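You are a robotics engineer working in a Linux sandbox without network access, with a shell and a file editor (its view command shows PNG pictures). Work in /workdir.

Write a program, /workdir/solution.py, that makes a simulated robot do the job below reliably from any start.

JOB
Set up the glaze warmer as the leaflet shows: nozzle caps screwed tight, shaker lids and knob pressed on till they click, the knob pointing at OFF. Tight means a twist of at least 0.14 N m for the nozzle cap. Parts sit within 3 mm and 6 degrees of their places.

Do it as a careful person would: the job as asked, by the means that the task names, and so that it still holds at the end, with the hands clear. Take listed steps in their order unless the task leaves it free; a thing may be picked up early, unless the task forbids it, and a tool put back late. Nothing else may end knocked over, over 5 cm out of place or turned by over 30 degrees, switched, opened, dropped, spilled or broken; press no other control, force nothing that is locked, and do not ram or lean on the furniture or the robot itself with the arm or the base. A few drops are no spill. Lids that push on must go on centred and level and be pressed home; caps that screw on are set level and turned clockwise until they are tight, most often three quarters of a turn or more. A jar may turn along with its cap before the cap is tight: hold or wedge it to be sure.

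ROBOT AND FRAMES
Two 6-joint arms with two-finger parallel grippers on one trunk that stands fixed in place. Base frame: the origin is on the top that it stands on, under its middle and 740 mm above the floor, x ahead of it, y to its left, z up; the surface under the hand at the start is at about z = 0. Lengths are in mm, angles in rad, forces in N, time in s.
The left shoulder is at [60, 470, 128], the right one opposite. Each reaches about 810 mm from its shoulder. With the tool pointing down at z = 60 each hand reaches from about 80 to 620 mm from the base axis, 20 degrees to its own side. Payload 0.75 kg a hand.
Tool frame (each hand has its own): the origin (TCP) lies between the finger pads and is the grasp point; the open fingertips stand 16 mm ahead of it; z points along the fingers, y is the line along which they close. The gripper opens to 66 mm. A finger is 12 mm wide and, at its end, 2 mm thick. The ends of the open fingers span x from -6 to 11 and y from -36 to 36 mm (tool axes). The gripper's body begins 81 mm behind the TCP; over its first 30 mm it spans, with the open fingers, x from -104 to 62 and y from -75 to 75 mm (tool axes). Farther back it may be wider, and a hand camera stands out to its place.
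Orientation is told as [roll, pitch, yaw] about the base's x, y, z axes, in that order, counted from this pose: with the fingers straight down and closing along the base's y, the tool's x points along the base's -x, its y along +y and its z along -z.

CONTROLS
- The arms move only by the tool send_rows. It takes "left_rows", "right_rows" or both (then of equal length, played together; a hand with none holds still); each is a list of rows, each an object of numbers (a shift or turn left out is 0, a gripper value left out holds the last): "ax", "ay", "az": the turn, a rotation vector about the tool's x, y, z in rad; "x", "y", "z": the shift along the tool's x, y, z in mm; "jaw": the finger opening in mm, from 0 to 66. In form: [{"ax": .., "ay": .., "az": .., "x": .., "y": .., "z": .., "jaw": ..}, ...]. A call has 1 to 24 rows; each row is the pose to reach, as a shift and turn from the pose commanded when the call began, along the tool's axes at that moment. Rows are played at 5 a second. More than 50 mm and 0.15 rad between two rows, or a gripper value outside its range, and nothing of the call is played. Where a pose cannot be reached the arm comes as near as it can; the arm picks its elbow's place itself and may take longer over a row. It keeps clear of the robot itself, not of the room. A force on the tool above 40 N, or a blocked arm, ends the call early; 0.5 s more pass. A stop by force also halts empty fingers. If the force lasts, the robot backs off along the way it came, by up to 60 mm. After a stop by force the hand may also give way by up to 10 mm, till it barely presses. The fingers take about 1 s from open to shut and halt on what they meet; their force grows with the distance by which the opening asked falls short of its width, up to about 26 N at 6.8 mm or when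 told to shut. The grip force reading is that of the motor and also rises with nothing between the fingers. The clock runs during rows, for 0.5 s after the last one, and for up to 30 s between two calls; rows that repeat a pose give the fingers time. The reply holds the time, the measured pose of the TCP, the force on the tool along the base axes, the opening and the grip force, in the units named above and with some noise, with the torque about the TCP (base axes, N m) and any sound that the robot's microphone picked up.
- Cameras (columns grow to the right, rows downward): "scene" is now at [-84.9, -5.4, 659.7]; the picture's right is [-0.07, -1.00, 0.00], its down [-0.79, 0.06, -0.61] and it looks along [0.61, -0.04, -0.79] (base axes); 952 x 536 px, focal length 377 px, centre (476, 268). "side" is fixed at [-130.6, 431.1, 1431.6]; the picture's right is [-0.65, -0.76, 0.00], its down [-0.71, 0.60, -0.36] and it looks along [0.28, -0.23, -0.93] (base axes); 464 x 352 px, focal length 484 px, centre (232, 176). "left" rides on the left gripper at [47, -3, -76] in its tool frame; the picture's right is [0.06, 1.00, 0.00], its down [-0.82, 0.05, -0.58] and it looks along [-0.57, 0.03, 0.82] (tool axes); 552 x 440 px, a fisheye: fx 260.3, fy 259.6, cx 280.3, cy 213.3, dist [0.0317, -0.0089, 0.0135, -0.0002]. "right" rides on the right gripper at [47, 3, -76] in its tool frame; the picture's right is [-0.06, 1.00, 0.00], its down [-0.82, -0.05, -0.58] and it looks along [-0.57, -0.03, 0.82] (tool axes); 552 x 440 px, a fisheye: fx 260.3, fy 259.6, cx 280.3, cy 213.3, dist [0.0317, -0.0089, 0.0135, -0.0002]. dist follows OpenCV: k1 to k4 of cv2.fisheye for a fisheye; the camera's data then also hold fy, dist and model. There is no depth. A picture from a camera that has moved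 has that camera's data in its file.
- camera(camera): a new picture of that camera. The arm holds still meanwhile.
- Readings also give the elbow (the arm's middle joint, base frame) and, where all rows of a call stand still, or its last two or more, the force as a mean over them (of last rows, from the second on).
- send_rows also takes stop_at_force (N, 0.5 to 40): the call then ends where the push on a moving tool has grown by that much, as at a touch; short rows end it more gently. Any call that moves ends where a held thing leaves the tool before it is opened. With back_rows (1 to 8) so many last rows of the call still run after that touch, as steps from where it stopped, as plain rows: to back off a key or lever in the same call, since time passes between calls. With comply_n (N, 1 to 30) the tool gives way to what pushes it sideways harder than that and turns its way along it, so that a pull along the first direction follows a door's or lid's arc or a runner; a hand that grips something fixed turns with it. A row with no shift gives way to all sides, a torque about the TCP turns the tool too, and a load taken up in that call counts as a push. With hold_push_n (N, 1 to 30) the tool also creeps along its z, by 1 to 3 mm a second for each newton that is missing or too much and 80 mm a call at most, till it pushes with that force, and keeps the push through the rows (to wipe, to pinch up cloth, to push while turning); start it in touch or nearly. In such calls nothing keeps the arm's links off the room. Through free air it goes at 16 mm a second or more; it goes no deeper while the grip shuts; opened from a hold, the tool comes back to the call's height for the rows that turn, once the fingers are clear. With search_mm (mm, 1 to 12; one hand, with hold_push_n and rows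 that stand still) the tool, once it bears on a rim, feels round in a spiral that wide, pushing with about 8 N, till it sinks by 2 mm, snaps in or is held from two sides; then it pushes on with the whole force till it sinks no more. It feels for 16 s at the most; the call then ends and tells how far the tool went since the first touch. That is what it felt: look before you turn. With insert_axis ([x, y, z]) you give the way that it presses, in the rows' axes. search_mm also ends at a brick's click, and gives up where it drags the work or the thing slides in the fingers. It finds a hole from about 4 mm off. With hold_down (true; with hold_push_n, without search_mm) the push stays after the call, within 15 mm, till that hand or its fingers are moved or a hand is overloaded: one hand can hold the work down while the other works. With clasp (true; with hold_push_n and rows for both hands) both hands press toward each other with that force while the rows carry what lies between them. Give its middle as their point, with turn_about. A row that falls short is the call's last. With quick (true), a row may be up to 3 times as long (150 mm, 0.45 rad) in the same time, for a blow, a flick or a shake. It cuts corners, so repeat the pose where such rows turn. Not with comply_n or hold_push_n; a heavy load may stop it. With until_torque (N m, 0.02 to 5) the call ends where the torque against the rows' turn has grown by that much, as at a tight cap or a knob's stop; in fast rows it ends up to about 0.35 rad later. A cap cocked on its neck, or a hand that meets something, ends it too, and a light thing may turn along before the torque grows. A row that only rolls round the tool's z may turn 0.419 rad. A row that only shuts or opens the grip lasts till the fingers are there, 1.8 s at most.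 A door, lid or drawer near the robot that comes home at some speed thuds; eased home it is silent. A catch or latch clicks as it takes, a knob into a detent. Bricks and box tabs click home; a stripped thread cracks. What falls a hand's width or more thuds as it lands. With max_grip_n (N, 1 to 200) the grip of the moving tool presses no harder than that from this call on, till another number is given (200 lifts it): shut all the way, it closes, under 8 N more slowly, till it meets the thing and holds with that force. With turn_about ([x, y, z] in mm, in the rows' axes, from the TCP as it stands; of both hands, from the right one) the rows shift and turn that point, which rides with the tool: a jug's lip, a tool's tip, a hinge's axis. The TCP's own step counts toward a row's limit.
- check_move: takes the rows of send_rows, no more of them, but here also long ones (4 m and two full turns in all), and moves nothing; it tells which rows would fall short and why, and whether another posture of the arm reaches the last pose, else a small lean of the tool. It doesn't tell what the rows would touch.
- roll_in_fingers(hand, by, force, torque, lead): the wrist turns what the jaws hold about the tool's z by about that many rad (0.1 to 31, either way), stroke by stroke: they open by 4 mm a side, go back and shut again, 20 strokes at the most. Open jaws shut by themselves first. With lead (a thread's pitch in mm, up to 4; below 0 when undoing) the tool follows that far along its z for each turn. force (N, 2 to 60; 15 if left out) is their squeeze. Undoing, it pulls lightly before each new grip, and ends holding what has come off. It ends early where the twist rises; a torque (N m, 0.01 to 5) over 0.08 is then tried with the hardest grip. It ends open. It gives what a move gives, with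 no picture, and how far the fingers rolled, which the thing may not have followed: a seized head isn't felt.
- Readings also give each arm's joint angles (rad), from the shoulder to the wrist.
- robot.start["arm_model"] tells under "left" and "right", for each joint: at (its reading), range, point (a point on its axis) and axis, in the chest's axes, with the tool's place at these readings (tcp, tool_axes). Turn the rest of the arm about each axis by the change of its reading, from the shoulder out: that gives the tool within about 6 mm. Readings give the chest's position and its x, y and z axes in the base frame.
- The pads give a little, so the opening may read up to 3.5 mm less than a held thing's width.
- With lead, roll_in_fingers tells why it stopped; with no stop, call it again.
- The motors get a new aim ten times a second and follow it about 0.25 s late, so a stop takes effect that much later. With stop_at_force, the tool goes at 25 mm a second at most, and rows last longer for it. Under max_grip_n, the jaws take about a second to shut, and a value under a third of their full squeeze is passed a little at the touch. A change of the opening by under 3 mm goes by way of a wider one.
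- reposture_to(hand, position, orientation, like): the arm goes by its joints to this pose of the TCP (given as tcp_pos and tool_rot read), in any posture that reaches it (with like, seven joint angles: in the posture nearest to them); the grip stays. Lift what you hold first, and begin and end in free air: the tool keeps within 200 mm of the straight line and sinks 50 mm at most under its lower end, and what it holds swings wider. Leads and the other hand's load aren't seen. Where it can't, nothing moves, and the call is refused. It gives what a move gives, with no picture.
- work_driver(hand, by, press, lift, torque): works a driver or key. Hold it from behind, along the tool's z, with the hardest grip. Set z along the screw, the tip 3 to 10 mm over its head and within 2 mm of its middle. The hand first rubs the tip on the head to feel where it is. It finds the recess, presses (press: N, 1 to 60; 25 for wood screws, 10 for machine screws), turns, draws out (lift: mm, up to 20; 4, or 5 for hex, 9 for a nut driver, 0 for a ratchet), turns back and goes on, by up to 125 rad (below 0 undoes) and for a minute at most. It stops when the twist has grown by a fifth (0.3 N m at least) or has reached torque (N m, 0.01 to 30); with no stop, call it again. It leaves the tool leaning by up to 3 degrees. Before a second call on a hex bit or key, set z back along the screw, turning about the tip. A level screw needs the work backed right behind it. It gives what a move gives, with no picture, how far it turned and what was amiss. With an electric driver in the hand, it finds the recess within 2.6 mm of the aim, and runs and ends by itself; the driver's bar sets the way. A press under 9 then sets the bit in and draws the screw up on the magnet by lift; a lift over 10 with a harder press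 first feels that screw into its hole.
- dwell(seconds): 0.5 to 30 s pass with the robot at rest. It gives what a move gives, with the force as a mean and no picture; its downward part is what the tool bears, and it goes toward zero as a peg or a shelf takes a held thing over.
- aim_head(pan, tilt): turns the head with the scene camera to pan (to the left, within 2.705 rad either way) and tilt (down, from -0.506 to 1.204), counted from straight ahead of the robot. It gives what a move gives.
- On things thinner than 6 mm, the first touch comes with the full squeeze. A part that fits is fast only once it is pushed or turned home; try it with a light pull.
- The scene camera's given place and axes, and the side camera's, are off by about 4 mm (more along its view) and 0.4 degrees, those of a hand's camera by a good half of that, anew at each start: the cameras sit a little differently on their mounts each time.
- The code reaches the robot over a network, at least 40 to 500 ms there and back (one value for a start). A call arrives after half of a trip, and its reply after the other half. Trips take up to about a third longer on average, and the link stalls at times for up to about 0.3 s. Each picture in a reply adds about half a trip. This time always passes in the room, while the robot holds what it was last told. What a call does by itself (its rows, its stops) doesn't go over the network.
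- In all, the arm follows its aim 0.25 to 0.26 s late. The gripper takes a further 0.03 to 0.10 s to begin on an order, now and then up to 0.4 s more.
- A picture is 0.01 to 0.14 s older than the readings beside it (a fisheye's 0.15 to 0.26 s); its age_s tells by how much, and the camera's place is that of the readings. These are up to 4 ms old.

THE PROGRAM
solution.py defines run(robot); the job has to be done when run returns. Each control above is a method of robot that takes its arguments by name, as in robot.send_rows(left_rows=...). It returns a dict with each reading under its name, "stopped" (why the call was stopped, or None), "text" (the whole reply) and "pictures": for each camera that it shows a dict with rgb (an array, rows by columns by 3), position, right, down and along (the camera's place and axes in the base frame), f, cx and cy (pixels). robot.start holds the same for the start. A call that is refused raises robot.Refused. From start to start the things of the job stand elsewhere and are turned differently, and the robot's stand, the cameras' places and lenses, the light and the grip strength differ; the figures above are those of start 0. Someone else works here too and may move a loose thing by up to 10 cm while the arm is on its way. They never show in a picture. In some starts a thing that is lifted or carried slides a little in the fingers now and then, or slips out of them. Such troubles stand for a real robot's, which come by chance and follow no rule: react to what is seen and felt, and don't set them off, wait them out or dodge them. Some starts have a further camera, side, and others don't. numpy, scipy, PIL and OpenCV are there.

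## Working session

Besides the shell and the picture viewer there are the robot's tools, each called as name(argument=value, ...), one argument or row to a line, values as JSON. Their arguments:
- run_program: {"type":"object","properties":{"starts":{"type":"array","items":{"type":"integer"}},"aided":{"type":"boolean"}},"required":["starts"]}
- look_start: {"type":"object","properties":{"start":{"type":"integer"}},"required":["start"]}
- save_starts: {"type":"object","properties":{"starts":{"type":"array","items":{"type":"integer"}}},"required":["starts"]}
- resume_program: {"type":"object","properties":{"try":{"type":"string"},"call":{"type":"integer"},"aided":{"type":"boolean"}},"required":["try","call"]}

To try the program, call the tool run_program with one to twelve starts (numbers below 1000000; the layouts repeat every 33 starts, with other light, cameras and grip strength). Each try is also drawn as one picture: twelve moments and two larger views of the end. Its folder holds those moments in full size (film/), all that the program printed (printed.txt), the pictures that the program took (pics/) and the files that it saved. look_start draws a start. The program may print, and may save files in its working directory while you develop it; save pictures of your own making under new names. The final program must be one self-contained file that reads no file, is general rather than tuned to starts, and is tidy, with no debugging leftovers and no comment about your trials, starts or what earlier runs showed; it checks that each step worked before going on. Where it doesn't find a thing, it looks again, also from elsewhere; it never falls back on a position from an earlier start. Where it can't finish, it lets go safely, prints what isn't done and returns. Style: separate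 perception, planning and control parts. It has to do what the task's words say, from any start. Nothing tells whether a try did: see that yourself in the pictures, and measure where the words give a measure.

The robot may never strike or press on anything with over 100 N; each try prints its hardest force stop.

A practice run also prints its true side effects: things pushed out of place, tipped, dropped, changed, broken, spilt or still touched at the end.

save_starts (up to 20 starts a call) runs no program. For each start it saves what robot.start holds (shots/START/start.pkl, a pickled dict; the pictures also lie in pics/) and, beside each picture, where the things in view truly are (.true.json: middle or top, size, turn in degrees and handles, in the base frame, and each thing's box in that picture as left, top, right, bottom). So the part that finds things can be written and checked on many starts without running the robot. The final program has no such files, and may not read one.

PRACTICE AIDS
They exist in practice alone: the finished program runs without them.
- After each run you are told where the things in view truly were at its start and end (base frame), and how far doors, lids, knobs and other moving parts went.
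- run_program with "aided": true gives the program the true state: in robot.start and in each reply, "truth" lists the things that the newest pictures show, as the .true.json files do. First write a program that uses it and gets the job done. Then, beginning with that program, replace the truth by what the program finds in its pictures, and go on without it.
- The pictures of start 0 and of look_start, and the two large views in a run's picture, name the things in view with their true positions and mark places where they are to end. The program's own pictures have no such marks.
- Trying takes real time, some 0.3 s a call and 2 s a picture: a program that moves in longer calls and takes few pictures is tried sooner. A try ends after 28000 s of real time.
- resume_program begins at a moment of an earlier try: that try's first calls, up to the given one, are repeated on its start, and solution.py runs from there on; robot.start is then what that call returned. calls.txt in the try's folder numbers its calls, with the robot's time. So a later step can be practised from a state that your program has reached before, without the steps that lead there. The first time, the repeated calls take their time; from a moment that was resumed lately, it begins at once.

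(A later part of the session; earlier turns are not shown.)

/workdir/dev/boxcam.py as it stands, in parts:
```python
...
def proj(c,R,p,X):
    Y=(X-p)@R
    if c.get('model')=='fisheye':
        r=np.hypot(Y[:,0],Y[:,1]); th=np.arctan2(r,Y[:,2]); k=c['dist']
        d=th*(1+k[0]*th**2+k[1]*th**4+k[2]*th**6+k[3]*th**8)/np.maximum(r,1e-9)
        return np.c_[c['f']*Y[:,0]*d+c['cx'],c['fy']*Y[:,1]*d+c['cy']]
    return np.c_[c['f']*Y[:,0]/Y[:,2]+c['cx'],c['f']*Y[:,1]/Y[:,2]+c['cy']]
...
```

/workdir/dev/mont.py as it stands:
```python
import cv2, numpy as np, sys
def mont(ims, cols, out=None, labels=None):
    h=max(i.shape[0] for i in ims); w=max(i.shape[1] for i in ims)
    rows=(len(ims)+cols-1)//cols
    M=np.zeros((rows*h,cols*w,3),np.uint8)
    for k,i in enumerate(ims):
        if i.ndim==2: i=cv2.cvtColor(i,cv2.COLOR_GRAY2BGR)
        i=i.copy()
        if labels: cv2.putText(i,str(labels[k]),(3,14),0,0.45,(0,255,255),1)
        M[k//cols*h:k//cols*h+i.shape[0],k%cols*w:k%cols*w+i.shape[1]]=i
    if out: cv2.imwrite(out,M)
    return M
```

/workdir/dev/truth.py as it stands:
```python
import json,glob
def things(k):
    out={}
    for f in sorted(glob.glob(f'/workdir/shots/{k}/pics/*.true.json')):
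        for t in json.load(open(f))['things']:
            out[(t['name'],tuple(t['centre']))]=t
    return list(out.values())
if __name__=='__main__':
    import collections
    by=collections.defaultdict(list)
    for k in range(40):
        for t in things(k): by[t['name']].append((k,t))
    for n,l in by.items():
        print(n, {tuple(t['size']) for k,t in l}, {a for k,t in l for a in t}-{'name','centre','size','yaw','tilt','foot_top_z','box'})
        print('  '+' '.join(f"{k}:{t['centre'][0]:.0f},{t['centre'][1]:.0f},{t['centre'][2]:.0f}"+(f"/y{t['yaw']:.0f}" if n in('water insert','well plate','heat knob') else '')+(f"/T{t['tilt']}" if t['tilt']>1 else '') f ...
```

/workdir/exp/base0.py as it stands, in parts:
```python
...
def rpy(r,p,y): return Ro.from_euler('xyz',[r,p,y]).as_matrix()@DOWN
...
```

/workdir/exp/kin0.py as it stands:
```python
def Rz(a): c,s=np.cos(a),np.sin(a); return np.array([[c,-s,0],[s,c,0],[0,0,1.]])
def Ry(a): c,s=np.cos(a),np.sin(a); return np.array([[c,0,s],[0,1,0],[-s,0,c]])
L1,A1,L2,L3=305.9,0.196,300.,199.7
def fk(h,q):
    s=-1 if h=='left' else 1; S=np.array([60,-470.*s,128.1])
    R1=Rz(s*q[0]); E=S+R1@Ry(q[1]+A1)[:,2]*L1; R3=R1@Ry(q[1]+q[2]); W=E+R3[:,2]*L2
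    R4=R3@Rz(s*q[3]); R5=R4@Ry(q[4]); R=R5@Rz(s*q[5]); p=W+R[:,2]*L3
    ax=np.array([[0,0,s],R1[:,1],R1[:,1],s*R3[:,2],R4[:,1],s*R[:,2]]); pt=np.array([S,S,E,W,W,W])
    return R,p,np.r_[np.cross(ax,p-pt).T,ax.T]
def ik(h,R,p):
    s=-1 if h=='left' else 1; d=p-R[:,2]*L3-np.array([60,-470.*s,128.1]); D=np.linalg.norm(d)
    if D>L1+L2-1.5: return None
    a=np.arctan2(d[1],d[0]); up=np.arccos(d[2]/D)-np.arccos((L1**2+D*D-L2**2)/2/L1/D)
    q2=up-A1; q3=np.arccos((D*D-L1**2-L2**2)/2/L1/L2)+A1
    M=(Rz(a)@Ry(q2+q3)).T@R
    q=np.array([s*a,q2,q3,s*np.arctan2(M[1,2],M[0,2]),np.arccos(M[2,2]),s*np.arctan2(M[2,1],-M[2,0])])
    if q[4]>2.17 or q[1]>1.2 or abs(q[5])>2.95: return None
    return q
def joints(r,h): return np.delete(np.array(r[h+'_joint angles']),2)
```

View /workdir/v/b.png

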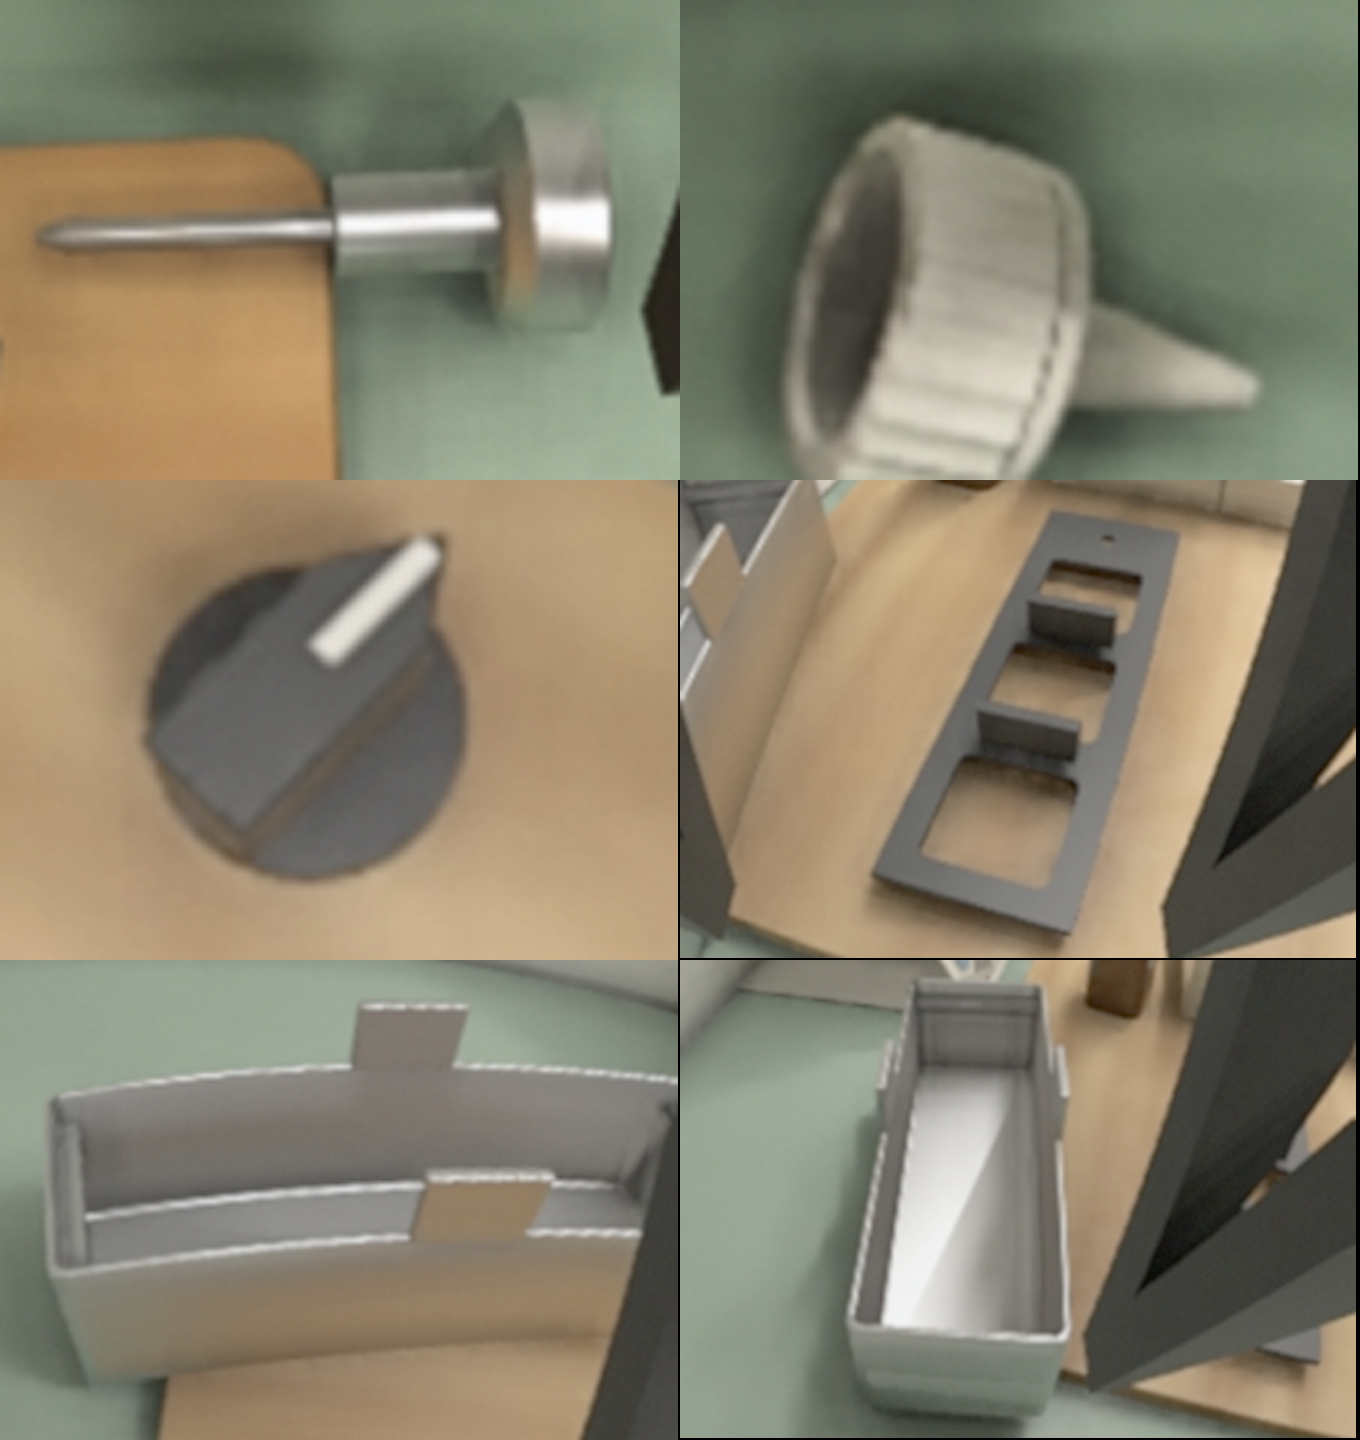

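```bash
cd /workdir
cat > dev/t.py <<'E'
import sys; sys.path.insert(0,'dev')
from mont import *
import pickle
log=pickle.load(open('runs/004_start7/log.pkl','rb'))
ims=[];lab=[]
for n,k,r in log:
    if 'left_finger_gap' in r: gap=r['left_finger_gap']
    if 'left' in r['pictures'] and (n=='start' or gap<45) and not 5<gap<15:
        im=cv2.resize(r['pictures']['left']['rgb'][...,::-1],None,fx=1.6,fy=1.6,interpolation=cv2.INTER_CUBIC)
        im=(255*(im/255.)**.5).astype('u1'); ims.append(im[160:]); lab.append(gap)
mont(ims,2,'v/a.png',lab); print(ims[0].shape)
E
python3 dev/t.py
```

```text
(544, 883, 3)
```

View /workdir/v/a.png

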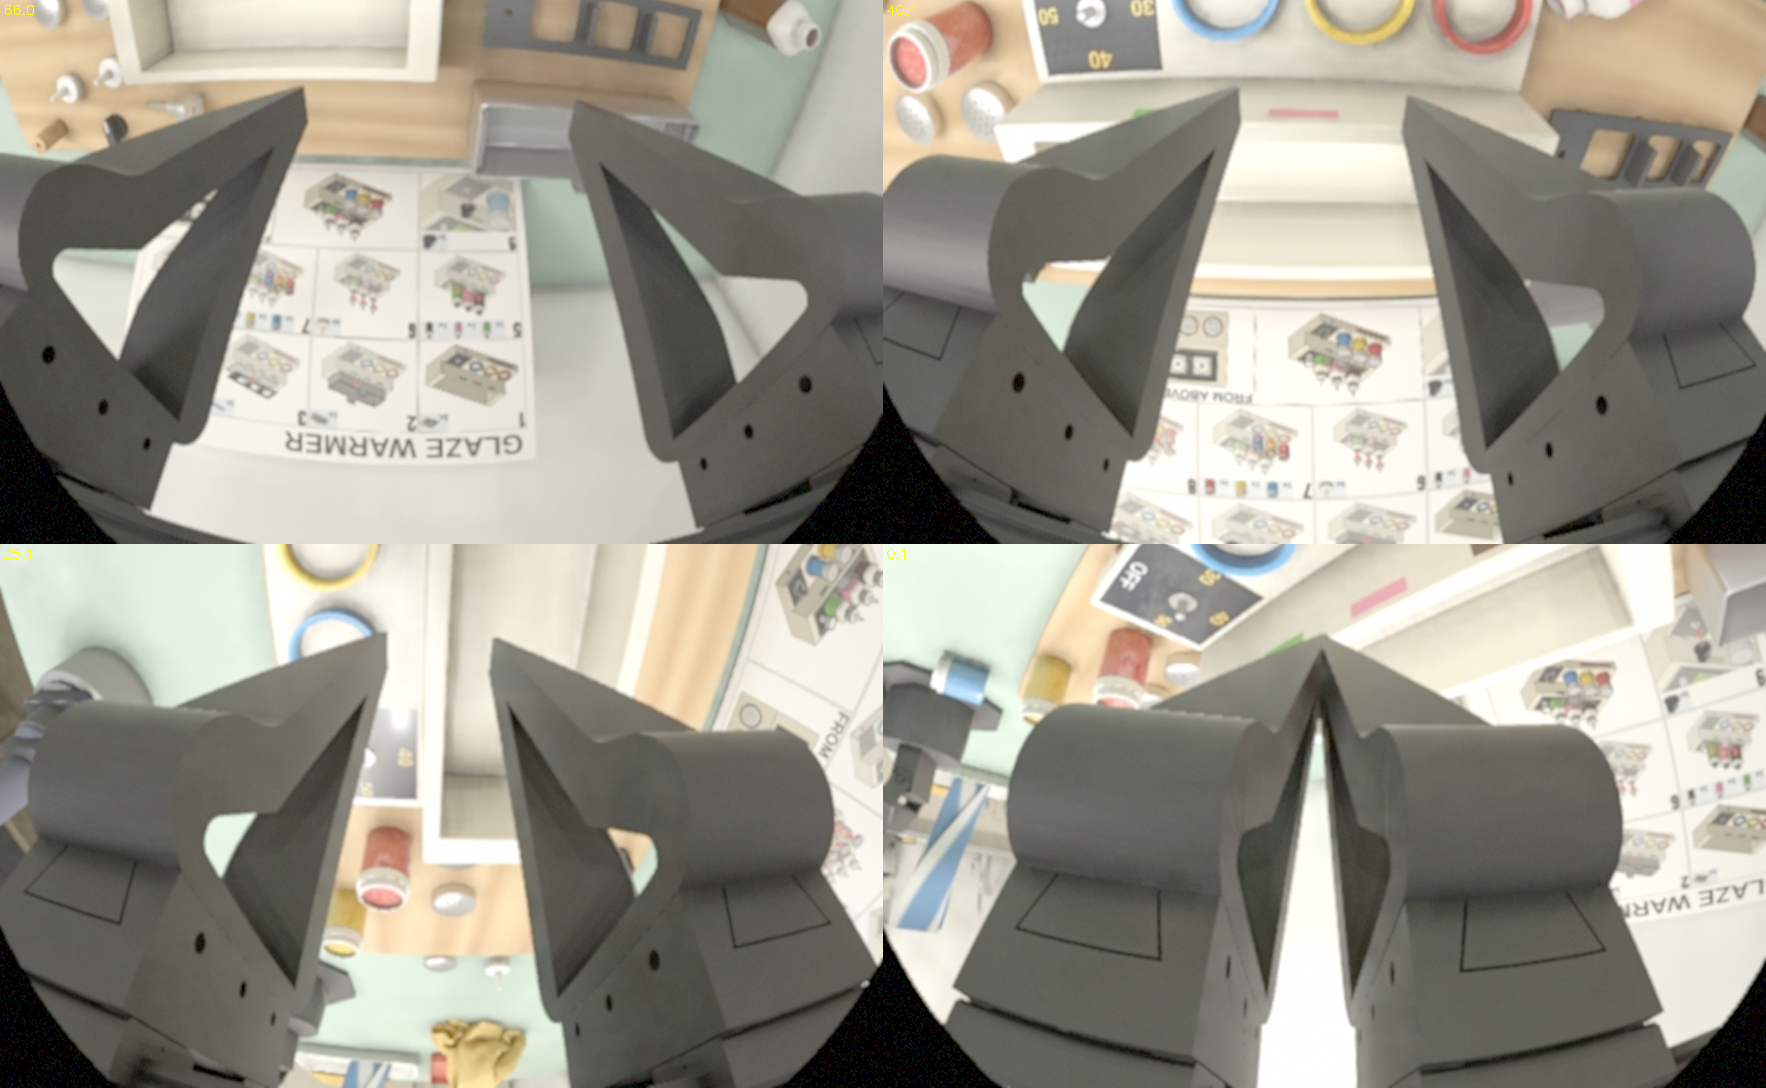

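```bash
cd /workdir; cat exp/base0.py - > dev/t.py <<'E'
import sys; sys.path.insert(0,'dev')
from boxcam import proj
from scipy.optimize import least_squares
np.set_printoptions(precision=1,suppress=True)
log=pickle.load(open('runs/004_start7/log.pkl','rb')); d=log[0][2]; c=d['pictures']['left']
Rt=rpy(*d['left_tool_rot']); R=Rt.T@np.array([c['right'],c['down'],c['along']]).T; p=Rt.T@(c['position']-np.array(d['left_tcp_pos'])); print(p)
off={66:(0,0),40.1:(883,0),25.1:(0,544),.1:(883,544)}
P={'tipf':[(1,66,577,101),(1,40.1,1408,96),(1,25.1,493,638),(1,.1,1324,635),(-1,66,304,88),(-1,40.1,1239,87),(-1,25.1,386,631)],
'tipb':[(1,66,569,133),(1,40.1,1403,131),(1,25.1,490,674),(-1,66,307,122),(-1,40.1,1240,120),(-1,25.1,386,668)],
'heel':[(1,66,649,445),(1,40.1,1468,462),(1,25.1,545,1010),(1,.1,1345,1012),(-1,66,207,425),(-1,40.1,1155,445),(-1,25.1,322,1000),(-1,.1,1278,1010)],
'notch':[(1,66,678,462),(1,40.1,1490,473),(1,25.1,562,1022),(-1,66,172,443),(-1,40.1,1127,461),(-1,25.1,298,1012)],
'junc':[(1,66,782,197),(1,40.1,1618,191),(1,25.1,700,730),(1,.1,1487,724),(-1,66,105,166),(-1,40.1,1035,167),(-1,25.1,187,708),(-1,.1,1157,710)],
'humpin':[(1,66,842,280),(1,40.1,1639,275),(1,25.1,690,820),(1,.1,1406,820),(-1,66,20,240),(-1,40.1,989,250),(-1,25.1,175,795),(-1,.1,1222,810)],
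'humpout':[(1,40.1,1756,265),(1,25.1,833,822),(1,.1,1621,830),(-1,25.1,29,778),(-1,.1,1009,800)],
'humpoutlow':[(1,40.1,1735,315),(1,25.1,815,871),(1,.1,1598,889),(-1,25.1,42,838),(-1,.1,1023,862)],
'baseout':[(1,25.1,870,980),(1,.1,1662,1010),(-1,.1,955,985)],
'basein':[(1,25.1,730,1063),(1,.1,1433,1052),(-1,.1,1172,1045),(-1,25.1,110,1035)],
'dip':[(1,66,735,203),(1,40.1,1537,198),(1,25.1,603,740),(-1,66,130,176),(-1,40.1,1095,180),(-1,25.1,270,727)],
}
def res(x):
    o=[]
    for i,(n,l) in enumerate(P.items()):
        for s,g,u,v in l:
            X=x[3*i:3*i+3]; o+=list(proj(c,R,p+[0,x[-1],0],np.array([[X[0],s*(X[1]+g/2),X[2]]]))[0]-[(u-off[g][0])/1.6-.2,(v-off[g][1]+160)/1.6-.2])
    return o
r=least_squares(res,np.r_[np.tile([5,5,-30.],len(P)),0],loss='soft_l1'); print(r.x[-1],np.std(r.fun))
for i,n in enumerate(P): print(n,r.x[3*i:3*i+3])
E
python3 dev/t.py; python3 -c "
import sys; sys.path.insert(0,'dev')
from mont import *
g=lambda i:(255*(i/255.)**.55).astype('u1')
def cr(f,x,y,w,h,s): return g(cv2.resize(cv2.imread(f)[y:y+h,x:x+w],None,fx=s,fy=s,interpolation=cv2.INTER_CUBIC))
mont([cr('shots/14/pics/000_scene.png',540,70,220,200,3),cr('shots/1/pics/000_scene.png',732,60,220,200,3)],2,'v/a.png')
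"
```

```text
[ 47.7  -2.7 -75. ]
2.3567603602990537 3.6665083906750526
tipf [ 9.6  0.1 16.2]
tipb [ 0.1  0.3 16.5]
heel [-20.9   5.1 -55.1]
notch [-16.5   7.4 -59. ]
junc [ 18.8  21.6 -32.7]
humpin [ 26.9   6.4 -56.4]
humpout [ 27.3  23.3 -57.7]
humpoutlow [ 22.4  23.  -59.8]
baseout [ 19.5  26.4 -70.5]
basein [ 20.7   8.  -70.7]
dip [ 20.5   6.7 -38.1]
```

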